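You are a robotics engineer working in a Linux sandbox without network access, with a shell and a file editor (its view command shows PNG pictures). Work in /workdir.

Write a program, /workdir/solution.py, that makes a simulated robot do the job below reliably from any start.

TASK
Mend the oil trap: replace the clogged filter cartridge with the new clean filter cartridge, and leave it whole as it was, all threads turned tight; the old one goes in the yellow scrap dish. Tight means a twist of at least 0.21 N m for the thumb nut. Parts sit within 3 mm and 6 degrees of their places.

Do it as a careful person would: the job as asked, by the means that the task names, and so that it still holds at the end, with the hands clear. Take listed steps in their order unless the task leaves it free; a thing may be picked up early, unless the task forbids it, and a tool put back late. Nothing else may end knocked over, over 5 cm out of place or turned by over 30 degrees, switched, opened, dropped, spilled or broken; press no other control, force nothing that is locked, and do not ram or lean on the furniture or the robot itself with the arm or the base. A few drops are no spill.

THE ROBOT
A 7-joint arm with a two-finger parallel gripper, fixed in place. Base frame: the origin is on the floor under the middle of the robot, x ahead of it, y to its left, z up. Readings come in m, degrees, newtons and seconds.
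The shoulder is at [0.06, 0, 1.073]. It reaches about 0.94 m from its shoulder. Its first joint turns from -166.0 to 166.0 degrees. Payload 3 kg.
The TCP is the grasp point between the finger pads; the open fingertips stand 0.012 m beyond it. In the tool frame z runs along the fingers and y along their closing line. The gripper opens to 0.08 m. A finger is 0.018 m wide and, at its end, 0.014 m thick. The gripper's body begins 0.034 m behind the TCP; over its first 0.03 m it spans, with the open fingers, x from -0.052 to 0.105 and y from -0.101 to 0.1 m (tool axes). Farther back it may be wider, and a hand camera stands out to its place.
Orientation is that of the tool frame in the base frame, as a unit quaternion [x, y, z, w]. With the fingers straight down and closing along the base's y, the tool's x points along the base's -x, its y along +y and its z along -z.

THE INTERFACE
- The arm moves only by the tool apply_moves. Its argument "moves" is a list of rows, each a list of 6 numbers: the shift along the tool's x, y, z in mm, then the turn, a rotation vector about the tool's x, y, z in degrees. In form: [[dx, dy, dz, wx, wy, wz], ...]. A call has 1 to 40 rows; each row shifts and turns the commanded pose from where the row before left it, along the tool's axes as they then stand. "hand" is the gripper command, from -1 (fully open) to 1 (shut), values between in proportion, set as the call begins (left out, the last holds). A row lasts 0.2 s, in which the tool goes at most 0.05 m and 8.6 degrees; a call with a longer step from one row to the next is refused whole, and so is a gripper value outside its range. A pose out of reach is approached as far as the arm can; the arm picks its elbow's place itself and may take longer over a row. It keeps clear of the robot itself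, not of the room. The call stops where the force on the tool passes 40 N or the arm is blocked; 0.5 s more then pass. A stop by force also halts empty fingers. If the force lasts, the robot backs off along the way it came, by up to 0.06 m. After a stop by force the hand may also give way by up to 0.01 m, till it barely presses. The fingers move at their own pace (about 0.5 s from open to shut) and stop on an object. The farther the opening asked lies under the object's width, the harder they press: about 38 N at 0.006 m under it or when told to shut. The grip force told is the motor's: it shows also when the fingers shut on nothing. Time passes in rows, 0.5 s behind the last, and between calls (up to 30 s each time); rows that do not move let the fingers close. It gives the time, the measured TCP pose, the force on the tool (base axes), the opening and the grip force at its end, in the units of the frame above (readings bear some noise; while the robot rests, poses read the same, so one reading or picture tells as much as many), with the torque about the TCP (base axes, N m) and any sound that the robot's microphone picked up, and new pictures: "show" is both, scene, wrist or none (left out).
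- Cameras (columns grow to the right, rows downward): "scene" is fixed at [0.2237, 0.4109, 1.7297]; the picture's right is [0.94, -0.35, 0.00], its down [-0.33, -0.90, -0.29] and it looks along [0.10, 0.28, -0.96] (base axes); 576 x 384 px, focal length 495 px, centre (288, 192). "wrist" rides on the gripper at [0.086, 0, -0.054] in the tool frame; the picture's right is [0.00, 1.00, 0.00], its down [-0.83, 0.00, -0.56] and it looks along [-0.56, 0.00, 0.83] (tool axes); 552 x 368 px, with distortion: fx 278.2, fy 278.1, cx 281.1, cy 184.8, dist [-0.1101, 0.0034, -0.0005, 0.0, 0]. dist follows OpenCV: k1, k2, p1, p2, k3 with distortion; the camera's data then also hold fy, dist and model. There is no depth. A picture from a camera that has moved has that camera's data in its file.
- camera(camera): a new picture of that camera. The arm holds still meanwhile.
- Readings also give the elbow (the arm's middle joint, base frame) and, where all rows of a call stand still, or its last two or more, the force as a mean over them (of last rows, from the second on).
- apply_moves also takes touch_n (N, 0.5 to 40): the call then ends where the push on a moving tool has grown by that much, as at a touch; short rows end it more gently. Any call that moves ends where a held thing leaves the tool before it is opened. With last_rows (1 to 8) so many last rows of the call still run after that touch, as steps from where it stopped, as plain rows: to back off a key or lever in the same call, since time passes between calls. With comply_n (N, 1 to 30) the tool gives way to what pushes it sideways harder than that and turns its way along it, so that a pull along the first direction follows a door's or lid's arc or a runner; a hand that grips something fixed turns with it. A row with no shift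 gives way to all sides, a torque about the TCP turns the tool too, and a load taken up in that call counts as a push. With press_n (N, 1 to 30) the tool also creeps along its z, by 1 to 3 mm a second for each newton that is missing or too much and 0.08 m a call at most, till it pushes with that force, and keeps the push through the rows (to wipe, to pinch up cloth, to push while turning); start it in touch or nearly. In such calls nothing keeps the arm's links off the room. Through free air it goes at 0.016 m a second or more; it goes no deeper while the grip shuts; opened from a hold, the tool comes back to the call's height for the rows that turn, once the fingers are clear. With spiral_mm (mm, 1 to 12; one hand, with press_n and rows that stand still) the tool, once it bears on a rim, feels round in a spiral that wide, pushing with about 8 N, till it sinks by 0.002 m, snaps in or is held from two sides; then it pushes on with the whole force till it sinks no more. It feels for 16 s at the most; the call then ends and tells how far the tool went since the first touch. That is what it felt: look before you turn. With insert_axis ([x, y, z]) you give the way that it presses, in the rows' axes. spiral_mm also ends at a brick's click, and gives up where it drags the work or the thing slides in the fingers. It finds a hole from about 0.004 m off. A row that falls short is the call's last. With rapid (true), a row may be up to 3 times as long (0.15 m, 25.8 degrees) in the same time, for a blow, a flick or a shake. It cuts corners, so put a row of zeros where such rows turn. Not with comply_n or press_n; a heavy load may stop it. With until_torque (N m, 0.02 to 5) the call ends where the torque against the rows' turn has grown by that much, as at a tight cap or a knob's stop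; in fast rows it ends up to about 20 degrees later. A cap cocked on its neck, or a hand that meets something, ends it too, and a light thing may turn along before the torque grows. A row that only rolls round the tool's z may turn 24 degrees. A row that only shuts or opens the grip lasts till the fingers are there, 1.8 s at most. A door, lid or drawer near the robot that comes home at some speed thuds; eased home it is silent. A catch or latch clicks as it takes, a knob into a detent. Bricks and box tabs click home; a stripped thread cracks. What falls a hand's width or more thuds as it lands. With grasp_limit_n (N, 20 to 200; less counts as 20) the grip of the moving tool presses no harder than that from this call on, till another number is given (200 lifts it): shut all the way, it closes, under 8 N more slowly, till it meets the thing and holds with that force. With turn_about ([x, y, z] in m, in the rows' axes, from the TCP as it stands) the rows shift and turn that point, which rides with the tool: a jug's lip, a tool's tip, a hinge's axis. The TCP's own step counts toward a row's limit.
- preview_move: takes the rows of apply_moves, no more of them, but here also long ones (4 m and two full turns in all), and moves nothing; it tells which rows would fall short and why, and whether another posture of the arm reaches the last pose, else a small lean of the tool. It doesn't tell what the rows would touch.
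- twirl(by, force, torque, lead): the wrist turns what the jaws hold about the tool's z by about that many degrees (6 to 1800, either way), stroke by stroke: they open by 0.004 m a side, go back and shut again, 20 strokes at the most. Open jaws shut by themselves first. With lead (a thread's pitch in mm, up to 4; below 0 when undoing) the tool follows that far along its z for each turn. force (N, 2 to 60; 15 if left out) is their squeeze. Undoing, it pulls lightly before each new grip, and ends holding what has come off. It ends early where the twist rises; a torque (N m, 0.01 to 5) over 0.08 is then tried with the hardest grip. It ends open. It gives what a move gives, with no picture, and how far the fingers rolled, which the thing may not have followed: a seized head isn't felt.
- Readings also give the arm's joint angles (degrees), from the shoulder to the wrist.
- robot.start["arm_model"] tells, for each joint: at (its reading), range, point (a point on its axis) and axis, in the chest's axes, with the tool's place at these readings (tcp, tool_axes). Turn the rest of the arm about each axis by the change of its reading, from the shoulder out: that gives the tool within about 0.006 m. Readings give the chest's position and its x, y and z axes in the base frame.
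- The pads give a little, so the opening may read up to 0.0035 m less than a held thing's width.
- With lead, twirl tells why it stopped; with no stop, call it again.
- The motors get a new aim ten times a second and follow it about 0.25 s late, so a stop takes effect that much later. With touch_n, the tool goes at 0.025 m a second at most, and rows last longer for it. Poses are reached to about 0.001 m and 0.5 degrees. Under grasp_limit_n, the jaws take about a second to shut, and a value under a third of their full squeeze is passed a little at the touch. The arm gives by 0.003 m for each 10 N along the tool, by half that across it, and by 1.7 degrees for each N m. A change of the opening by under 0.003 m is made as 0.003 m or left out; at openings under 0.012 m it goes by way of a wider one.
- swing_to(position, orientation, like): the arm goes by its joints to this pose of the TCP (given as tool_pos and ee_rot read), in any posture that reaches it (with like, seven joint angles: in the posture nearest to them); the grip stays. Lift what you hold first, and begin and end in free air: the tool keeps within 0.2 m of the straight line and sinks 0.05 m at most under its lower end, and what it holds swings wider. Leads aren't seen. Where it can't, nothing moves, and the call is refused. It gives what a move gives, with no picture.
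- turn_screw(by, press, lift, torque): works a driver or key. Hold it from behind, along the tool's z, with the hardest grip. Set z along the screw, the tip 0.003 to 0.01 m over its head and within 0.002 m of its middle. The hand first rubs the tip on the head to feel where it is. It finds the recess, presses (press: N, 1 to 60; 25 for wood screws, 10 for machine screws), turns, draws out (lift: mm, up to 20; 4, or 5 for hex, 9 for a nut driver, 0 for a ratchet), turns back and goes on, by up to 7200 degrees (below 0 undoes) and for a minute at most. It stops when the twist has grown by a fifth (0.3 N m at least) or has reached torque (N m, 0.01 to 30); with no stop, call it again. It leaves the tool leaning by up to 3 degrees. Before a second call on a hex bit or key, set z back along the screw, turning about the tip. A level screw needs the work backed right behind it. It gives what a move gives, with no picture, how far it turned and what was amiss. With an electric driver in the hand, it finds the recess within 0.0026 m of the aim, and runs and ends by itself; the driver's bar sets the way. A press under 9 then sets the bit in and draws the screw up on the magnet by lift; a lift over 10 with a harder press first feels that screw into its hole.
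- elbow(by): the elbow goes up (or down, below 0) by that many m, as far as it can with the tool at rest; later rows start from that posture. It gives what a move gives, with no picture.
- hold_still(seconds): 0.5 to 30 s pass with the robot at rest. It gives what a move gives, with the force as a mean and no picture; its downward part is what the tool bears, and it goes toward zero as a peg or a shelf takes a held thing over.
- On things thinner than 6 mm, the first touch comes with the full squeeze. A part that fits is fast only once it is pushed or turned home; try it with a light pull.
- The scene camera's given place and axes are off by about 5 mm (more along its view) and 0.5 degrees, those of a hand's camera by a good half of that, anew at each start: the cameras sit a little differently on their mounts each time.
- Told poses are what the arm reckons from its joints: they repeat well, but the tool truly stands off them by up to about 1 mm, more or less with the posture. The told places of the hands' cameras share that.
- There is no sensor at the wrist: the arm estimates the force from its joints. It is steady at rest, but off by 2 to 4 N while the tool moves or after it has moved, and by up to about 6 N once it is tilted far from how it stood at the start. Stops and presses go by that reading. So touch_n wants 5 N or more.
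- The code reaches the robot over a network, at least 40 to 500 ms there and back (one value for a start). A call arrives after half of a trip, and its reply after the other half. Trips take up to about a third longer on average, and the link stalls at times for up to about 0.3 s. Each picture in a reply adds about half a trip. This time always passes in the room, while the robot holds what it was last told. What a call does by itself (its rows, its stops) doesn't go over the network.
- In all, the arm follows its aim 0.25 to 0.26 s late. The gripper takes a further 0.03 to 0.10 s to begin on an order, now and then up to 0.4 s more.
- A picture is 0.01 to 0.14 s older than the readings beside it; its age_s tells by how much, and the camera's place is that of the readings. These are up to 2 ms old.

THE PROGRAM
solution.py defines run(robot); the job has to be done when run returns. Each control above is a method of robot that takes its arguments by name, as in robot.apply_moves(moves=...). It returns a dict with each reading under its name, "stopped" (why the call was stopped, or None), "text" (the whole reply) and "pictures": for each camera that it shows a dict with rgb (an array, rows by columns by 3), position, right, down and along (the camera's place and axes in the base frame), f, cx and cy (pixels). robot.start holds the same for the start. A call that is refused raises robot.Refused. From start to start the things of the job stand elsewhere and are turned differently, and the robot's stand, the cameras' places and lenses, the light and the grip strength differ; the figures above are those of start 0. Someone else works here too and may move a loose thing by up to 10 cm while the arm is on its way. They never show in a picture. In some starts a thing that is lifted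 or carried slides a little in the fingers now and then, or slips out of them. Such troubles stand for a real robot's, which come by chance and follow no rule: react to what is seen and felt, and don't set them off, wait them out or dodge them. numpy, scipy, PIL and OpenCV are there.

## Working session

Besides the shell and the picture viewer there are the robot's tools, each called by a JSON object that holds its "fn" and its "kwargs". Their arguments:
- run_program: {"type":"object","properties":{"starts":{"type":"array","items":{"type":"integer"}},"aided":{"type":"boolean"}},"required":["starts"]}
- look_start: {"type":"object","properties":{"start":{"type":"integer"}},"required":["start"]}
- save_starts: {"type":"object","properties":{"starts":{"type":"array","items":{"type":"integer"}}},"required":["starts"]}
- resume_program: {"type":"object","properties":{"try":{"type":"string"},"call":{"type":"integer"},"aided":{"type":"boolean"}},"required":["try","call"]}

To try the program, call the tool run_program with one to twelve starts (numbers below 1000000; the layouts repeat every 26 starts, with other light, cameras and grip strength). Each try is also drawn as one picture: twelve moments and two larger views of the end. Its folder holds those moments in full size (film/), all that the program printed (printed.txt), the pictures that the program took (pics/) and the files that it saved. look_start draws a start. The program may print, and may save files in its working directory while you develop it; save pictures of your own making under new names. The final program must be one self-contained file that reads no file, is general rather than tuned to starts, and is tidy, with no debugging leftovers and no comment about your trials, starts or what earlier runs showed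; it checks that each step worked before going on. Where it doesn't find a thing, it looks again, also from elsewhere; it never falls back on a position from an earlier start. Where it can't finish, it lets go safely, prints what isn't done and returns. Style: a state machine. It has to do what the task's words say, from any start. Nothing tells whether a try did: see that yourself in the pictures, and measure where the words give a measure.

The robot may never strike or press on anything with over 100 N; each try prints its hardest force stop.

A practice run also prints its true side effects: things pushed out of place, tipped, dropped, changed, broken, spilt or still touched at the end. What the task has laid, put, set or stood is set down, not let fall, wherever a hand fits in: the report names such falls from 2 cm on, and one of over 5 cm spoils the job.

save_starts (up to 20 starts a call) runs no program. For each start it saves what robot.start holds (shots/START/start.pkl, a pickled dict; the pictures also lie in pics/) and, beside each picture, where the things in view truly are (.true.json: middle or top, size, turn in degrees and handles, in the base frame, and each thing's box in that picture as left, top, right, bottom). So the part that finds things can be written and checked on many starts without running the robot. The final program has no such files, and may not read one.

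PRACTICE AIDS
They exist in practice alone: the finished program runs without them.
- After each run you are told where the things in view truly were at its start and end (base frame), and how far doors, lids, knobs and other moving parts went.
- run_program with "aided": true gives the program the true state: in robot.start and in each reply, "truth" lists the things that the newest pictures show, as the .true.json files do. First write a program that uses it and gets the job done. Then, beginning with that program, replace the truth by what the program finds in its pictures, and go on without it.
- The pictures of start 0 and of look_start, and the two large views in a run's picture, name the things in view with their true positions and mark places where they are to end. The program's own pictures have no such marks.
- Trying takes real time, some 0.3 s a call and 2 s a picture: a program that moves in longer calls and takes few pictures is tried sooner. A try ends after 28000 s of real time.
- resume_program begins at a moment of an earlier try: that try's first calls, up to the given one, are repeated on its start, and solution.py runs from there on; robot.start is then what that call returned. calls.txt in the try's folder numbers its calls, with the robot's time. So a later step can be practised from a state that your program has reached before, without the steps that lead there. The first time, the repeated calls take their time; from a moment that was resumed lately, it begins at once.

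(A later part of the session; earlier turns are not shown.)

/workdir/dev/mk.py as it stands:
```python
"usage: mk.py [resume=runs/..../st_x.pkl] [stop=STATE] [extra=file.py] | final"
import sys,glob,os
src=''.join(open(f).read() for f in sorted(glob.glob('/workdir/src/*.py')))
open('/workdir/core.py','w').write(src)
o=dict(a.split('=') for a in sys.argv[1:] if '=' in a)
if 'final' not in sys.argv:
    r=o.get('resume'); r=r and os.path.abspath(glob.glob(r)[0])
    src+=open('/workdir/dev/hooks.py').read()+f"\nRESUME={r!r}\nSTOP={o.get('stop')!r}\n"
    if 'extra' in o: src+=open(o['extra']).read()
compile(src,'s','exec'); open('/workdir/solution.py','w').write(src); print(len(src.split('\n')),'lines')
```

```bash
cd /workdir && python3 dev/mk.py && awk 'length>120' core.py
```

```text
2453 lines
```

{"fn": "run_program", "kwargs": {"starts": [531,368,312,366,527,356,331,516,360,505,314,401], "aided": true}}

```text
start 531: the program ran to its end; ended at 921 s after 413 calls; force stops 0; side effects: none; picture: runs/086_start531/film.png
truly, at the start (base frame, m): oil trap base middle [0.457, 0.556, 0.787], turned -21.0 degrees; clean filter cartridge middle [0.708, 0.581, 0.753], turned -162.0 degrees; trap bowl middle [0.457, 0.556, 0.788], turned -21.0 degrees; clamp bar middle [0.457, 0.556, 0.827], turned -21.0 degrees; thumb nut middle [0.405, 0.576, 0.84], turned -21.0 degrees; thumb nut middle [0.509, 0.536, 0.84], turned -21.0 degrees; clogged filter cartridge middle [0.457, 0.556, 0.78], turned -21.0 degrees; yellow scrap dish top [0.27, 0.685, 0.732], turned 0.0 degrees
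truly, at the end (base frame, m): oil trap base middle [0.457, 0.555, 0.787], turned -22.0 degrees; clean filter cartridge middle [0.457, 0.555, 0.78], turned -91.0 degrees; trap bowl middle [0.456, 0.555, 0.788], turned -2.0 degrees; clamp bar middle [0.456, 0.555, 0.827], turned -22.0 degrees; thumb nut middle [0.405, 0.576, 0.84], turned -130.0 degrees; thumb nut middle [0.509, 0.534, 0.84], turned -26.0 degrees; clogged filter cartridge middle [0.273, 0.687, 0.757], turned -2.0 degrees; yellow scrap dish top [0.27, 0.685, 0.732], turned 0.0 degrees; parts board middle [0.46, 0.605, 0.727], turned 0.0 degrees; scrap dish middle [0.27, 0.685, 0.74], turned 0.0 degrees
The oil trap is mended, and the clogged cartridge is in the scrap dish.
calls 413 sim 920s real 1193s cpu 47s

start 368: the program ran to its end; ended at 924 s after 447 calls; force stops 0; side effects: none; picture: runs/086_start368/film.png
truly, at the start (base frame, m): oil trap base middle [0.354, 0.747, 0.787], turned 49.0 degrees; clean filter cartridge middle [0.544, 0.683, 0.753], turned -111.0 degrees; trap bowl middle [0.354, 0.747, 0.788], turned 49.0 degrees; clamp bar middle [0.354, 0.747, 0.827], turned 49.0 degrees; thumb nut middle [0.317, 0.705, 0.84], turned 49.0 degrees; thumb nut middle [0.391, 0.789, 0.84], turned 49.0 degrees; clogged filter cartridge middle [0.354, 0.747, 0.78], turned 49.0 degrees; yellow scrap dish top [0.141, 0.796, 0.732], turned -3.0 degrees; purple face towel middle [-0.126, 0.8, 0.743], its own corners [[-0.204, 0.728, 0.728], [-0.047, 0.722, 0.739], [-0.055, 0.864, 0.753], [-0.182, 0.816, 0.763]], 29% lying open
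truly, at the end (base frame, m): oil trap base middle [0.354, 0.747, 0.787], turned 49.0 degrees; clean filter cartridge middle [0.354, 0.747, 0.78], turned -127.0 degrees; trap bowl middle [0.354, 0.747, 0.788], turned 18.0 degrees; clamp bar middle [0.354, 0.747, 0.827], turned 49.0 degrees; thumb nut middle [0.317, 0.705, 0.84], turned -84.0 degrees; thumb nut middle [0.39, 0.789, 0.84], turned -109.0 degrees; clogged filter cartridge middle [0.138, 0.785, 0.757], turned 65.0 degrees; yellow scrap dish top [0.141, 0.796, 0.732], turned -3.0 degrees; parts board middle [0.327, 0.707, 0.727], turned -3.0 degrees; scrap dish middle [0.141, 0.796, 0.74], turned -3.0 degrees; oil trap leaflet middle [0.316, 1.002, 0.853], turned -4.0 degrees; yellow toner plug middle [0.634, 0.742, 0.726], turned -180.0 degrees
The oil trap is mended, and the clogged cartridge is in the scrap dish.
calls 447 sim 923s real 1223s cpu 46s

start 312: the program ran to its end; ended at 485 s after 207 calls; force stops 0; side effects: none; picture: runs/086_start312/film.png
truly, at the start (base frame, m): oil trap base middle [0.326, 0.672, 0.787], turned 18.0 degrees; clean filter cartridge middle [0.593, 0.614, 0.739], turned 86.0 degrees; trap bowl middle [0.326, 0.672, 0.788], turned 18.0 degrees; clamp bar middle [0.326, 0.672, 0.827], turned 18.0 degrees; thumb nut middle [0.273, 0.654, 0.84], turned 18.0 degrees; thumb nut middle [0.379, 0.689, 0.84], turned 18.0 degrees; clogged filter cartridge middle [0.326, 0.672, 0.78], turned 18.0 degrees; yellow scrap dish top [0.12, 0.785, 0.732], turned 0.0 degrees
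truly, at the end (base frame, m): oil trap base middle [0.326, 0.671, 0.787], turned 18.0 degrees; clean filter cartridge middle [0.169, 0.655, 0.753], turned -123.0 degrees; trap bowl middle [0.251, 0.749, 0.761], turned 92.0 degrees; clamp bar middle [0.399, 0.574, 0.734], turned 180.0 degrees; thumb nut middle [0.089, 0.655, 0.735], turned -84.0 degrees; thumb nut middle [0.529, 0.584, 0.735], turned -120.0 degrees; clogged filter cartridge middle [0.326, 0.671, 0.78], turned 18.0 degrees; yellow scrap dish top [0.12, 0.785, 0.732], turned 0.0 degrees; parts board middle [0.31, 0.705, 0.727], turned 0.0 degrees; scrap dish middle [0.12, 0.785, 0.74], turned 0.0 degrees; oil trap leaflet middle [0.357, 1.018, 0.853], turned -13.0 degrees
Trying to take off the bowl: the bowl does not come to rest at its place.
Trying to take off the bowl: the bowl does not come to rest at its place.
Trying to take off the bowl: the bowl does not come to rest at its place.
Trying to take off the bowl: the bowl does not come to rest at its place.
Trying to take off the bowl: the bowl does not come to rest at its place.
Trying to take off the bowl: the bowl cannot be brought to its place as it is held.
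Trying to take off the bowl: the bowl cannot be brought to its place as it is held.
Trying to take off the bowl: the bowl cannot be brought to its place as it is held.
Not done: take off the bowl; put the clogged cartridge in the scrap dish; fit the clean cartridge; gather the fallen parts; fit the bowl; fit the clamp bar; screw on the thumb nuts; tighten the thumb nuts; put the trap back; check the work.
calls 207 sim 485s real 706s cpu 48s

start 366: the program ran to its end; ended at 817 s after 416 calls; force stops 1, the hardest at 40 N; side effects: none; picture: runs/086_start366/film.png
truly, at the start (base frame, m): oil trap base middle [0.321, 0.636, 0.787], turned -12.0 degrees; clean filter cartridge middle [0.506, 0.746, 0.753], turned 67.0 degrees; trap bowl middle [0.321, 0.636, 0.788], turned -12.0 degrees; clamp bar middle [0.321, 0.636, 0.827], turned -12.0 degrees; thumb nut middle [0.267, 0.648, 0.84], turned -12.0 degrees; thumb nut middle [0.376, 0.625, 0.84], turned -12.0 degrees; clogged filter cartridge middle [0.321, 0.636, 0.78], turned -12.0 degrees; yellow scrap dish top [0.179, 0.787, 0.732], turned 0.0 degrees
truly, at the end (base frame, m): oil trap base middle [0.322, 0.638, 0.787], turned -14.0 degrees; clean filter cartridge middle [0.322, 0.638, 0.78], turned 122.0 degrees; trap bowl middle [0.323, 0.638, 0.788], turned -14.0 degrees; clamp bar middle [0.323, 0.637, 0.827], turned -14.0 degrees; thumb nut middle [0.268, 0.651, 0.84], turned -61.0 degrees; thumb nut middle [0.377, 0.624, 0.84], turned -51.0 degrees; clogged filter cartridge middle [0.181, 0.776, 0.757], turned 2.0 degrees; yellow scrap dish top [0.18, 0.787, 0.732], turned 0.0 degrees; parts board middle [0.37, 0.707, 0.727], turned 0.0 degrees; scrap dish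 middle [0.18, 0.787, 0.74], turned 0.0 degrees
The oil trap is mended, and the clogged cartridge is in the scrap dish.
calls 416 sim 817s real 1106s cpu 45s

start 527: the program ran to its end; ended at 939 s after 465 calls; force stops 0; side effects: none; picture: runs/086_start527/film.png
truly, at the start (base frame, m): oil trap base middle [0.365, 0.655, 0.787], turned 5.0 degrees; clean filter cartridge middle [0.527, 0.696, 0.753], turned 139.0 degrees; trap bowl middle [0.365, 0.655, 0.788], turned 5.0 degrees; clamp bar middle [0.365, 0.655, 0.827], turned 5.0 degrees; thumb nut middle [0.309, 0.65, 0.84], turned 5.0 degrees; thumb nut middle [0.42, 0.66, 0.84], turned 5.0 degrees; clogged filter cartridge middle [0.365, 0.655, 0.78], turned 5.0 degrees; yellow scrap dish top [0.16, 0.773, 0.732], turned 3.0 degrees
truly, at the end (base frame, m): oil trap base middle [0.364, 0.657, 0.787], turned 4.0 degrees; clean filter cartridge middle [0.364, 0.657, 0.78], turned -130.0 degrees; trap bowl middle [0.365, 0.657, 0.788], turned 43.0 degrees; clamp bar middle [0.364, 0.657, 0.827], turned 4.0 degrees; thumb nut middle [0.308, 0.654, 0.84], turned -31.0 degrees; thumb nut middle [0.42, 0.661, 0.84], turned -72.0 degrees; clogged filter cartridge middle [0.161, 0.771, 0.757], turned 24.0 degrees; yellow scrap dish top [0.16, 0.773, 0.732], turned 3.0 degrees; parts board middle [0.353, 0.702, 0.727], turned 3.0 degrees; scrap dish middle [0.16, 0.773, 0.74], turned 3.0 degrees
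Trying to fit the clean cartridge: the arm did not get where it was sent (stopped in row 5: the held thing left the tool; the commanded pose is now the measured one).
The oil trap is mended, and the clogged cartridge is in the scrap dish.
calls 465 sim 938s real 1259s cpu 68s

start 356: the program ran to its end; ended at 515 s after 243 calls; force stops 0; side effects: none; picture: runs/086_start356/film.png
truly, at the start (base frame, m): oil trap base middle [0.241, 0.7, 0.787], turned -29.0 degrees; clean filter cartridge middle [0.485, 0.679, 0.753], turned -95.0 degrees; trap bowl middle [0.241, 0.7, 0.788], turned -29.0 degrees; clamp bar middle [0.241, 0.7, 0.827], turned -29.0 degrees; thumb nut middle [0.192, 0.728, 0.84], turned -29.0 degrees; thumb nut middle [0.29, 0.673, 0.84], turned -29.0 degrees; clogged filter cartridge middle [0.241, 0.7, 0.78], turned -29.0 degrees; yellow scrap dish top [0.069, 0.846, 0.732], turned -2.0 degrees
truly, at the end (base frame, m): oil trap base middle [0.241, 0.7, 0.787], turned -29.0 degrees; clean filter cartridge middle [0.145, 0.578, 0.745], turned -71.0 degrees; trap bowl middle [-0.097, 0.58, 0.749], turned -83.0 degrees; clamp bar middle [0.355, 0.55, 0.726], turned 180.0 degrees; thumb nut middle [0.035, 0.641, 0.735], turned -143.0 degrees; thumb nut middle [0.174, 0.64, 0.735], turned -69.0 degrees; clogged filter cartridge middle [0.241, 0.7, 0.78], turned -29.0 degrees; yellow scrap dish top [0.069, 0.846, 0.732], turned -2.0 degrees; parts board middle [0.256, 0.759, 0.727], turned -2.0 degrees; yellow toner plug middle [0.584, 0.792, 0.726], turned -180.0 degrees; purple toner plug middle [0.627, 0.792, 0.726], turned -180.0 degrees; red toner plug middle [0.669, 0.792, 0.726], turned -180.0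 degrees; yellow toner plug middle [0.606, 0.852, 0.726], turned 180.0 degrees
Trying to take off the bowl: the bowl has slipped out of the fingers.
Trying to take off the bowl: the fingers have missed the bowl.
Trying to take off the bowl: the fingers have missed the bowl.
Trying to take off the bowl: the fingers have missed the bowl.
Trying to take off the bowl: the fingers have missed the bowl.
Trying to take off the bowl: the fingers have missed the bowl.
Trying to take off the bowl: the fingers have missed the bowl.
Trying to take off the bowl: the fingers have missed the bowl.
Not done: take off the bowl; put the clogged cartridge in the scrap dish; fit the clean cartridge; gather the fallen parts; fit the bowl; fit the clamp bar; screw on the thumb nuts; tighten the thumb nuts; put the trap back; check the work.
calls 243 sim 515s real 627s cpu 49s

start 331: the program ran to its end; ended at 912 s after 427 calls; force stops 0; side effects: none; picture: runs/086_start331/film.png
truly, at the start (base frame, m): oil trap base middle [0.353, 0.68, 0.787], turned 37.0 degrees; clean filter cartridge middle [0.538, 0.717, 0.753], turned -4.0 degrees; trap bowl middle [0.353, 0.68, 0.788], turned 37.0 degrees; clamp bar middle [0.353, 0.68, 0.827], turned 37.0 degrees; thumb nut middle [0.309, 0.646, 0.84], turned 37.0 degrees; thumb nut middle [0.398, 0.713, 0.84], turned 37.0 degrees; clogged filter cartridge middle [0.353, 0.68, 0.78], turned 37.0 degrees; yellow scrap dish top [0.163, 0.798, 0.732], turned -4.0 degrees
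truly, at the end (base frame, m): oil trap base middle [0.36, 0.675, 0.787], turned 38.0 degrees; clean filter cartridge middle [0.36, 0.675, 0.78], turned 6.0 degrees; trap bowl middle [0.361, 0.675, 0.788], turned 99.0 degrees; clamp bar middle [0.361, 0.675, 0.827], turned 38.0 degrees; thumb nut middle [0.316, 0.64, 0.84], turned 7.0 degrees; thumb nut middle [0.405, 0.709, 0.84], turned -91.0 degrees; clogged filter cartridge middle [0.163, 0.79, 0.757], turned 55.0 degrees; yellow scrap dish top [0.163, 0.799, 0.732], turned -4.0 degrees; parts board middle [0.346, 0.705, 0.727], turned -4.0 degrees; scrap dish middle [0.163, 0.799, 0.74], turned -4.0 degrees
The oil trap is mended, and the clogged cartridge is in the scrap dish.
calls 427 sim 911s real 1191s cpu 45s

start 516: the program ran to its end; ended at 820 s after 427 calls; force stops 0; side effects: none; picture: runs/086_start516/film.png
truly, at the start (base frame, m): oil trap base middle [0.42, 0.641, 0.787], turned -5.0 degrees; clean filter cartridge middle [0.612, 0.679, 0.753], turned -132.0 degrees; trap bowl middle [0.42, 0.641, 0.788], turned -5.0 degrees; clamp bar middle [0.42, 0.641, 0.827], turned -5.0 degrees; thumb nut middle [0.364, 0.647, 0.84], turned -5.0 degrees; thumb nut middle [0.476, 0.636, 0.84], turned -5.0 degrees; clogged filter cartridge middle [0.42, 0.641, 0.78], turned -5.0 degrees; yellow scrap dish top [0.332, 0.759, 0.732], turned -90.0 degrees
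truly, at the end (base frame, m): oil trap base middle [0.418, 0.643, 0.787], turned -7.0 degrees; clean filter cartridge middle [0.418, 0.643, 0.78], turned -44.0 degrees; trap bowl middle [0.418, 0.642, 0.788], turned 53.0 degrees; clamp bar middle [0.418, 0.642, 0.827], turned -8.0 degrees; thumb nut middle [0.362, 0.65, 0.84], turned -25.0 degrees; thumb nut middle [0.473, 0.635, 0.84], turned -96.0 degrees; clogged filter cartridge middle [0.332, 0.759, 0.757], turned -65.0 degrees; yellow scrap dish top [0.332, 0.759, 0.732], turned -90.0 degrees; parts board middle [0.435, 0.671, 0.727], turned 0.0 degrees; scrap dish middle [0.332, 0.759, 0.74], turned -90.0 degrees
The oil trap is mended, and the clogged cartridge is in the scrap dish.
calls 427 sim 819s real 1111s cpu 47s

start 360: the program ran to its end; ended at 812 s after 412 calls; force stops 0; side effects: none; picture: runs/086_start360/film.png
truly, at the start (base frame, m): oil trap base middle [0.42, 0.641, 0.787], turned -5.0 degrees; clean filter cartridge middle [0.612, 0.679, 0.753], turned -132.0 degrees; trap bowl middle [0.42, 0.641, 0.788], turned -5.0 degrees; clamp bar middle [0.42, 0.641, 0.827], turned -5.0 degrees; thumb nut middle [0.364, 0.647, 0.84], turned -5.0 degrees; thumb nut middle [0.476, 0.636, 0.84], turned -5.0 degrees; clogged filter cartridge middle [0.42, 0.641, 0.78], turned -5.0 degrees; yellow scrap dish top [0.332, 0.759, 0.732], turned -90.0 degrees
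truly, at the end (base frame, m): oil trap base middle [0.419, 0.642, 0.787], turned -7.0 degrees; clean filter cartridge middle [0.419, 0.642, 0.78], turned -73.0 degrees; trap bowl middle [0.419, 0.642, 0.788], turned 2.0 degrees; clamp bar middle [0.419, 0.642, 0.827], turned -7.0 degrees; thumb nut middle [0.364, 0.649, 0.84], turned -66.0 degrees; thumb nut middle [0.475, 0.635, 0.84], turned -59.0 degrees; clogged filter cartridge middle [0.333, 0.758, 0.757], turned -16.0 degrees; yellow scrap dish top [0.332, 0.759, 0.732], turned -90.0 degrees; parts board middle [0.435, 0.67, 0.727], turned 0.0 degrees; scrap dish middle [0.332, 0.759, 0.74], turned -90.0 degrees
The oil trap is mended, and the clogged cartridge is in the scrap dish.
calls 412 sim 812s real 1094s cpu 46s

start 505: the program ran to its end; ended at 786 s after 414 calls; force stops 0; side effects: none; picture: runs/086_start505/film.png
truly, at the start (base frame, m): oil trap base middle [0.457, 0.556, 0.787], turned -21.0 degrees; clean filter cartridge middle [0.708, 0.581, 0.753], turned -162.0 degrees; trap bowl middle [0.457, 0.556, 0.788], turned -21.0 degrees; clamp bar middle [0.457, 0.556, 0.827], turned -21.0 degrees; thumb nut middle [0.405, 0.576, 0.84], turned -21.0 degrees; thumb nut middle [0.509, 0.536, 0.84], turned -21.0 degrees; clogged filter cartridge middle [0.457, 0.556, 0.78], turned -21.0 degrees; yellow scrap dish top [0.27, 0.685, 0.732], turned 0.0 degrees
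truly, at the end (base frame, m): oil trap base middle [0.458, 0.557, 0.787], turned -23.0 degrees; clean filter cartridge middle [0.458, 0.557, 0.78], turned -101.0 degrees; trap bowl middle [0.458, 0.558, 0.788], turned -22.0 degrees; clamp bar middle [0.458, 0.558, 0.827], turned -23.0 degrees; thumb nut middle [0.406, 0.579, 0.84], turned -25.0 degrees; thumb nut middle [0.509, 0.536, 0.84], turned -76.0 degrees; clogged filter cartridge middle [0.27, 0.685, 0.757], turned -2.0 degrees; yellow scrap dish top [0.27, 0.685, 0.732], turned 0.0 degrees; parts board middle [0.46, 0.605, 0.727], turned 0.0 degrees; scrap dish middle [0.27, 0.685, 0.74], turned 0.0 degrees
The oil trap is mended, and the clogged cartridge is in the scrap dish.
calls 414 sim 786s real 1095s cpu 48s

start 314: the program ran to its end; ended at 821 s after 425 calls; force stops 0; side effects: none; picture: runs/086_start314/film.png
truly, at the start (base frame, m): oil trap base middle [0.321, 0.637, 0.787], turned -12.0 degrees; clean filter cartridge middle [0.505, 0.746, 0.753], turned 67.0 degrees; trap bowl middle [0.321, 0.637, 0.788], turned -12.0 degrees; clamp bar middle [0.321, 0.637, 0.827], turned -12.0 degrees; thumb nut middle [0.266, 0.648, 0.84], turned -12.0 degrees; thumb nut middle [0.376, 0.625, 0.84], turned -12.0 degrees; clogged filter cartridge middle [0.321, 0.637, 0.78], turned -12.0 degrees; yellow scrap dish top [0.179, 0.787, 0.732], turned 0.0 degrees; purple face towel middle [-0.076, 0.8, 0.743], its own corners [[-0.154, 0.728, 0.728], [0.003, 0.722, 0.739], [-0.005, 0.864, 0.753], [-0.132, 0.816, 0.763]], 29% lying open; white towel dish middle [-0.075, 0.8, 0.74], turned 0.0 degrees
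truly, at the end (base frame, m): oil trap base middle [0.323, 0.637, 0.787], turned -14.0 degrees; clean filter cartridge middle [0.323, 0.637, 0.78], turned 117.0 degrees; trap bowl middle [0.323, 0.637, 0.788], turned -14.0 degrees; clamp bar middle [0.323, 0.637, 0.827], turned -14.0 degrees; thumb nut middle [0.269, 0.651, 0.84], turned 157.0 degrees; thumb nut middle [0.377, 0.624, 0.84], turned -29.0 degrees; clogged filter cartridge middle [0.179, 0.777, 0.757], turned 2.0 degrees; yellow scrap dish top [0.179, 0.787, 0.732], turned 0.0 degrees; parts board middle [0.369, 0.707, 0.727], turned 0.0 degrees; scrap dish middle [0.179, 0.787, 0.74], turned 0.0 degrees
The oil trap is mended, and the clogged cartridge is in the scrap dish.
calls 425 sim 821s real 1106s cpu 45s

start 401: the program ran to its end; ended at 806 s after 434 calls; force stops 0; side effects: none; picture: runs/086_start401/film.png
truly, at the start (base frame, m): oil trap base middle [0.457, 0.556, 0.787], turned -21.0 degrees; clean filter cartridge middle [0.708, 0.581, 0.753], turned -162.0 degrees; trap bowl middle [0.457, 0.556, 0.788], turned -21.0 degrees; clamp bar middle [0.457, 0.556, 0.827], turned -21.0 degrees; thumb nut middle [0.405, 0.576, 0.84], turned -21.0 degrees; thumb nut middle [0.509, 0.536, 0.84], turned -21.0 degrees; clogged filter cartridge middle [0.457, 0.556, 0.78], turned -21.0 degrees; yellow scrap dish top [0.27, 0.685, 0.732], turned 0.0 degrees; purple face towel middle [0.024, 0.7, 0.743], its own corners [[-0.054, 0.628, 0.728], [0.103, 0.622, 0.739], [0.095, 0.764, 0.753], [-0.032, 0.716, 0.763]], 29% lying open; white towel dish middle [0.025, 0.7, 0.74], turned 0.0 degrees
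truly, at the end (base frame, m): oil trap base middle [0.458, 0.556, 0.787], turned -24.0 degrees; clean filter cartridge middle [0.457, 0.556, 0.78], turned -81.0 degrees; trap bowl middle [0.458, 0.556, 0.788], turned -24.0 degrees; clamp bar middle [0.457, 0.555, 0.827], turned -24.0 degrees; thumb nut middle [0.406, 0.578, 0.84], turned -106.0 degrees; thumb nut middle [0.509, 0.533, 0.84], turned -148.0 degrees; clogged filter cartridge middle [0.27, 0.685, 0.757], turned -2.0 degrees; yellow scrap dish top [0.27, 0.685, 0.732], turned 0.0 degrees; parts board middle [0.46, 0.605, 0.727], turned 0.0 degrees; scrap dish middle [0.27, 0.685, 0.74], turned 0.0 degrees
Trying to take off the thumb nuts: the second thumb nut has slipped out of the fingers.
The oil trap is mended, and the clogged cartridge is in the scrap dish.
calls 434 sim 806s real 1107s cpu 61s
```

```bash
cd /workdir && ls && wc -l src/*.py && ls runs | tail -15 && cat dev/lg
```

```text
core.py
dev
pics
runs
shots
solution.py
src
start0
   223 src/a_geom.py
   146 src/b_parts.py
   171 src/c_view.py
   146 src/d_find.py
   198 src/e_arm.py
   437 src/f_bench.py
   269 src/g_eyes.py
   364 src/h_hand.py
   123 src/i_nuts.py
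   252 src/j_job.py
  2329 total
085_start532
085_start533
085_start535
086_start312
086_start314
086_start331
086_start356
086_start360
086_start366
086_start368
086_start401
086_start505
086_start516
086_start527
086_start531
#!/bin/bash
# lg run from to [all]
awk -v a=$2 -v b=$3 -v all=$4 '{n=substr($1,2)+0} n>=a && n<=b && (all!="" || $3!=".")' /workdir/runs/$1/log.txt | sed -e 's/  */ /g' -e 's/tilt 0.0\/0 //' -e 's/ ([0-9.]*s)$//' -e "s/'grasp_limit_n'/gl/" -e 's/ \[\]$//' -e 's/thumb nut/nut/' | cut -c1-${W:-200}
```

```bash
cd /workdir && cat src/a_geom.py src/b_parts.py
```

```text
"""Mends the oil trap: opens it, puts the clogged cartridge in the scrap dish, fits the clean one and closes it again.

The state machine is the class Job at the end. It works through Handling and Threads, which move the Arm, look with
the Eyes and keep what they know of the things in the Bench.
"""

from contextlib import contextmanager, suppress
from copy import copy
from enum import Enum
from functools import cache, cached_property
from itertools import islice, product

import cv2
import numpy as np
from scipy.spatial.transform import Rotation


# ------------------------------------------------------------------ geometry

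UP = np.array([0.0, 0.0, 1.0])


def turn(axis, degrees):
    return Rotation.from_euler(axis, degrees, degrees=True).as_matrix()


def tilted(degrees):
    """Axes whose z leans toward the base's x by an angle, while their own x stays level."""
    return turn("zy", (90, degrees))


def frame(position=(0, 0, 0), axes=np.eye(3)):
    pose = np.eye(4)
    pose[:3, :3], pose[:3, 3] = axes, position
    return pose


def upright(x, y, z, yaw=0.0):
    return frame((x, y, z), turn("z", yaw))


def nudge(step):
    """The pose of a shift (m) and a rotation vector (degrees)."""
    return frame(step[:3], Rotation.from_rotvec(step[3:], degrees=True).as_matrix())


def inverse(pose):
    return frame(-pose[:3, :3].T @ pose[:3, 3], pose[:3, :3].T)


def step_between(pose, other):
    step = inverse(pose) @ other
    return np.r_[step[:3, 3], Rotation.from_matrix(step[:3, :3]).as_rotvec(degrees=True)]


def blend(pose, other, share):
    return pose @ nudge(step_between(pose, other) * share)


def close_by(pose, other, distance=0.008, angle=8):
    step = step_between(pose, other)
    return length(step[:3]) < distance and length(step[3:]) < angle


def carry(pose, points):
    return np.asarray(points) @ pose[:3, :3].T + pose[:3, 3]


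def carry_all(poses, points):
    return np.einsum("nij,pj->npi", poses[:, :3, :3], points, optimize=True) + poses[:, None, :3, 3]


def raised(pose, height):
    return frame(UP * height) @ pose


def length(vectors):
    return np.linalg.norm(vectors, axis=-1)


def bearing(vector):
    return np.degrees(np.arctan2(vector[1], vector[0]))


def wrap(degrees, period=360.0):
    return (degrees + period / 2) % period - period / 2


def lean(pose):
    """Degrees between a pose's z axis and the vertical."""
    return np.degrees(np.arccos(np.clip(pose[2, 2], -1, 1)))


class Solid:
    """A prism along z over a rounded rectangle: a box, a cylinder or a tray."""

    def __init__(self, foot, top, half=(0, 0), radius=0.0, at=(0, 0)):
        self.foot, self.top, self.radius = foot, top, radius
        self.half, self.at = np.array(half, float), np.array(at, float)

    def moved(self, shift):
        return Solid(self.foot + shift[2], self.top + shift[2], self.half, self.radius, self.at + shift[:2])

    def beside(self, points):
        out = np.abs(points[..., :2] - self.at) - self.half
        return length(np.maximum(out, 0)) + np.minimum(out.max(-1), 0) - self.radius

    def distance(self, points):
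        return np.maximum(self.beside(points), np.maximum(self.foot - points[..., 2], points[..., 2] - self.top))

    def hides(self, points, eye, margin):
        """Whether the prism, grown by a margin, lies between the points and the eye."""
        ways = eye - points + 1e-9
        ends = (np.array([self.foot - margin, self.top + margin]) - points[:, 2:]) / ways[:, 2:]
        level = length(ways[:, :2])
        nearest = ((self.at - points[:, :2]) * ways[:, :2]).sum(1) / level ** 2
        reach = (length(self.half) + self.radius + margin) / level
        first = np.max([ends.min(1), nearest - reach, 0.001 / length(ways)], 0)
        last = np.min([ends.max(1), nearest + reach, np.ones(len(points))], 0)
        path = points + np.linspace(first, last, 11)[..., None] * ways
        return (first < last) & (self.beside(path) < margin).any(0)

    def rim(self, z, spacing):
        """Line pieces (middle, direction) round the prism at a height."""
        middles, ways = [], []
        for quarter in range(4):
            spin = turn("z", 90 * quarter)[:2, :2]
            across, along = np.roll(self.half, quarter)
            for share in shares(2 * along, spacing):
                middles.append(spin @ (across + self.radius, along * (2 * share - 1)))
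                ways.append(spin[:, 1])
            for share in shares(self.radius * np.pi / 2, spacing):
                out = turn("z", 90 * share)[:2, :2]
                middles.append(spin @ ((across, along) + self.radius * out[:, 0]))
                ways.append(spin @ out[:, 1])
        return np.insert(np.array(middles) + self.at, 2, z, 1), np.insert(np.array(ways), 2, 0, 1)

    def flanks(self, eye, spacing):
        """Line pieces of the two sides that bound a cylinder as seen from the eye."""
        sight = eye[:2] - self.at
        swing = np.degrees(np.arccos(min(1.0, self.radius / length(sight))))
        middles = [(*(self.at + self.radius * turn("z", bearing(sight) + side * swing)[:2, 0]),
                    self.foot + share * (self.top - self.foot))
                   for side in (-1, 1) for share in shares(self.top - self.foot, spacing)]
        return np.array(middles), np.tile(UP, (len(middles), 1))


def shares(span, spacing):
    count = int(np.ceil(span / spacing))
    return (np.arange(count) + 0.5) / max(count, 1)


class Shape:
    """The solids that a thing fills, and the edges and the colour by which a camera knows it."""

    def __init__(self, solids, lines=(), flanks=(), spots=(), paint=None, glass=False, crisp=0.85):
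        self.solids, self.lines, self.flanks = solids, list(lines), flanks
        self.spots, self.paint, self.glass = np.array(spots), paint, glass
        self.crisp = crisp  # the support that a good picture gives its outline
        self.round = bool(flanks)
        self.height = max(solid.top for solid in solids)
        self.middle = UP * (self.height + min(solid.foot for solid in solids)) / 2
        self.span = max(length(np.abs(solid.at) + solid.half) + solid.radius for solid in solids)
        self.half_width = max(solid.half[1] + solid.radius for solid in solids)

    @cached_property
    def skin(self):
        return np.vstack([solid.rim(z, 0.008)[0] for solid in self.solids
                          for z in np.linspace(solid.foot, solid.top, 2 + int((solid.top - solid.foot) / 0.025))])

    def lies(self, pose):
        """Whether it is on its side at a pose."""
        return abs(pose[2, 2]) < (0.55 if self.round else abs(pose[2, 1]))

    def flipped(self, pose):
        return pose @ frame(2 * self.middle, turn("y", 180))

    def levelled(self, pose):
        """A pose, turned about the shape's middle until it stands or lies level."""
        upward = pose[2, 2] * pose[:3, 2]
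        if self.lies(pose):
            upward = UP - pose[2, 2] * pose[:3, 2] if self.round else pose[2, 1] * pose[:3, 1]
        pivot = frame(carry(pose, self.middle), turn("z", bearing(upward)))
        return pivot @ frame(axes=turn("y", -bearing((upward[2], length(upward[:2]))))) @ inverse(pivot) @ pose

    def with_part(self, shape, place, outlined):
        """This shape with an upright part on it, whose edges may count as its own."""
        whole = copy(self)
        whole.solids = self.solids + [solid.moved(place[:3, 3]) for solid in shape.solids]
        if outlined:
            whole.lines = self.lines + [(carry(place, points), ways @ place[:3, :3].T) for points, ways in shape.lines]
        return whole

    def distance(self, points):
        return np.min([solid.distance(points) for solid in self.solids], axis=0)

    def hides(self, points, eye, margin=-0.0002):
        """Whether the shape lies between the points and the eye (all in its own frame)."""
        return np.any([solid.hides(points, eye, margin) for solid in self.solids], axis=0)

    def edges(self, eye):
        """The edge pieces that show from the eye; of glass only the outer contour."""
        pieces = self.lines + [solid.flanks(eye, 0.002) for solid in self.flanks]
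        points, ways = (np.vstack(column) for column in zip(*pieces))
        keep = ~self.hides(points, eye)
        if self.glass:
            keep &= ~self.hides(points, 2 * points - eye)
        return points[keep], ways[keep]


def gap(shape, pose, other, other_pose):
    """The room between two shapes; below 0 where they overlap."""
    between = inverse(other_pose) @ pose
    return min(other.distance(carry(between, shape.skin)).min(),
               shape.distance(carry(inverse(between), other.skin)).min())


def underside(shape, pose):
    return carry(pose, shape.skin)[:, 2].min()


def summit(shape, pose):
    return carry(pose, shape.skin)[:, 2].max()


# ----------------------------------------------------------------- the things
# Each thing's frame stands in the middle of its foot; lengths are in metres.

def ramp(value, low, high):
    return np.clip((value - low) / (high - low), 0, 1)


def tones(rgb):
    """Brightness, blueness and greenness of colours."""
    red, green, blue = np.moveaxis(np.log(rgb + 6.0), -1, 0)
    return rgb[..., 1], blue - red, green - (red + blue) / 2


def slate(light, blue, green):
    return ramp(blue, -0.12, -0.02) * ramp(blue, 0.75, 0.6) * ramp(light, 165, 145) * ramp(light, 40, 55) \
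        * ramp(np.abs(green), 0.12, 0.08)


def cobalt(light, blue, green):
    return ramp(blue, 0.1, 0.55) * ramp(light, 35, 50)


def yellow(light, blue, green):
    return ramp(green, 0.13, 0.22) * ramp(blue, -0.3, -0.5)


def pale(light, blue, green):
    return ramp(light, 85, 130) * ramp(blue, -0.5, -0.35) * ramp(np.abs(green), 0.12, 0.07)


def charcoal(light, blue, green):
    return ramp(light, 150, 120) * ramp(blue, 0.2, 0.05) * ramp(blue, -0.55, -0.4) * ramp(np.abs(green), 0.14, 0.08)


def ashen(light, blue, green):
    return ramp(light, 15, 30) * ramp(blue, 0.2, 0.08) * ramp(blue, -0.6, -0.45) * ramp(np.abs(green), 0.13, 0.08)


def smoky(light, blue, green):
    return ramp(blue, -0.45, -0.3) * ramp(light, 200, 170) * ramp(light, 30, 45) * ramp(green, -0.08, 0.03)


def brown(light, blue, green):
    return ramp(blue, -0.1, -0.3) * ramp(green, 0.2, 0.13)


def mint(light, blue, green):
    return ramp(green, 0.06, 0.1) * ramp(blue, -0.55, -0.45)


def ring(radius, z, spacing=0.002, at=(0, 0)):
    return Solid(z, z, radius=radius, at=at).rim(z, spacing)


def patch(half_x, half_y, z, count=(4, 3)):
    return [(x, y, z) for x in np.linspace(-half_x, half_x, count[0]) for y in np.linspace(-half_y, half_y, count[1])]


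BOARD_TOP = 0.728
BOARD_THICKNESS = 0.008
STUD_SPACING = 0.056
STUD_TOP = 0.117
BLOCK_TOP = 0.0344
RECESS_FLOOR = 0.027
BAR_SEAT = 0.093
NUT_SEAT = 0.105
THREAD_LENGTH = 0.007
THREAD_PITCH = 0.00125
DISH_FLOOR = 0.004
FINGERTIP = 0.012


def board_shape():
    slab = Solid(-BOARD_THICKNESS, 0, (0.25, 0.155))
    return Shape([slab], [slab.rim(0, 0.01)], spots=patch(0.235, 0.14, 0, (9, 6)), paint=slate)


def leaflet_shape():
    """The leaflet leans back from its foot, behind the board; the board's y points away from the robot."""
    return Shape([Solid(0, top, (0.25, 0.01), at=(0, y)) for y, top in ((0.01, 0.04), (0.035, 0.11), (0.065, 0.26))])


def base_shape():
    block = Solid(0, BLOCK_TOP, (0.078, 0.046))
    barbs = Solid(0.01, 0.026, (0.101, 0.007))
    studs = [Solid(BLOCK_TOP, STUD_TOP, radius=0.004, at=(side * STUD_SPACING, 0)) for side in (-1, 1)]
    lines = [block.rim(BLOCK_TOP, 0.003), block.rim(0, 0.006), ring(0.0305, BLOCK_TOP, 0.004)]
    return Shape([block, barbs, *studs], lines, spots=patch(0.06, 0.037, BLOCK_TOP, (4, 2)), paint=pale, crisp=0.75)


def bar_shape():
    bar = Solid(0, 0.012, (0.071, 0.013))
    holes = [ring(0.0058, 0.012, 0.0015, (side * STUD_SPACING, 0)) for side in (-1, 1)]
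    return Shape([bar], [bar.rim(0.012, 0.002), bar.rim(0, 0.003), *holes], spots=patch(0.035, 0.007, 0.012, (5, 2)),
                 paint=cobalt)


def nut_shape():
    head, hub = Solid(0.005, 0.015, radius=0.0141), Solid(0, 0.005, radius=0.008)
    lines = [head.rim(0.015, 0.0015), head.rim(0.005, 0.002), ring(0.0045, 0.015, 0.001), ring(0.0045, 0, 0.001)]
    return Shape([head, hub], lines, [head], ring(0.009, 0.015, 0.008)[0], charcoal, crisp=0.58)


def cartridge_shape(paint):
    caps = [Solid(0, 0.0033, radius=0.0189), Solid(0.0467, 0.05, radius=0.0189)]
    pleats = Solid(0.0033, 0.0467, radius=0.0183)
    lines = [ring(0.0189, z) for z in (0, 0.0467, 0.05)] + [ring(0.0073, z) for z in (0, 0.05)]
    spots = np.vstack([ring(0.011, z, 0.02)[0] for z in (0.012, 0.03, 0.046)])
    return Shape([*caps, pleats], lines, [pleats], spots, paint, crisp=0.6)


def bowl_shape():
    wall, crown = Solid(0, 0.0615, radius=0.029), Solid(0.0615, 0.066, radius=0.0255)
    lines = [wall.rim(0, 0.002), wall.rim(wall.top, 0.002), crown.rim(crown.top, 0.002)]
    spots = np.vstack([ring(0.018, z, 0.02)[0] for z in (0.015, 0.035, 0.055)])
    return Shape([wall, crown], lines, [wall], spots, smoky, glass=True, crisp=0.36)


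def dish_shape():
    tray = Solid(0, 0.024, (0.032, 0.047), 0.018)
    return Shape([tray], [tray.rim(0.024, 0.004)], spots=patch(0.025, 0.04, 0.016), paint=yellow)


def finger_solids(opening):
    """Each finger steps outward from its pad toward the gripper's body."""
    steps = ((-0.005, FINGERTIP, 0, 0.0137), (-0.012, -0.005, 0.009, 0.0195), (-0.019, -0.012, 0.012, 0.024),
             (-0.034, -0.019, 0.004, 0.027))
    return [Solid(foot, top, (0.009, (far - near) / 2), at=(0, side * (opening + near + far) / 2))
            for side in (-1, 1) for foot, top, near, far in steps]


@cache
def hand_shape(opening):
    body = Solid(-0.11, -0.035, (0.018, 0.09), 0.01)
    plug = Solid(-0.11, -0.05, (0.012, 0.017), at=(-0.04, 0))
    camera = Solid(-0.11, -0.05, (0.038, 0.016), at=(0.067, 0))
    wrist = Solid(-0.25, -0.11, radius=0.06)
    return Shape([*finger_solids(opening), body, plug, camera, wrist])


BOARD, BASE, BAR, NUT, BOWL, DISH = board_shape(), base_shape(), bar_shape(), nut_shape(), bowl_shape(), dish_shape()
CLEAN, CLOGGED, LEAFLET = cartridge_shape(ashen), cartridge_shape(brown), leaflet_shape()
WRIST = Shape([Solid(-0.055, 0.125, radius=0.043)])  # the housing at the forearm's end
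PEG = Shape([Solid(0, 0.006, radius=0.012, at=(0.162, -0.07))])  # in the board's frame
```

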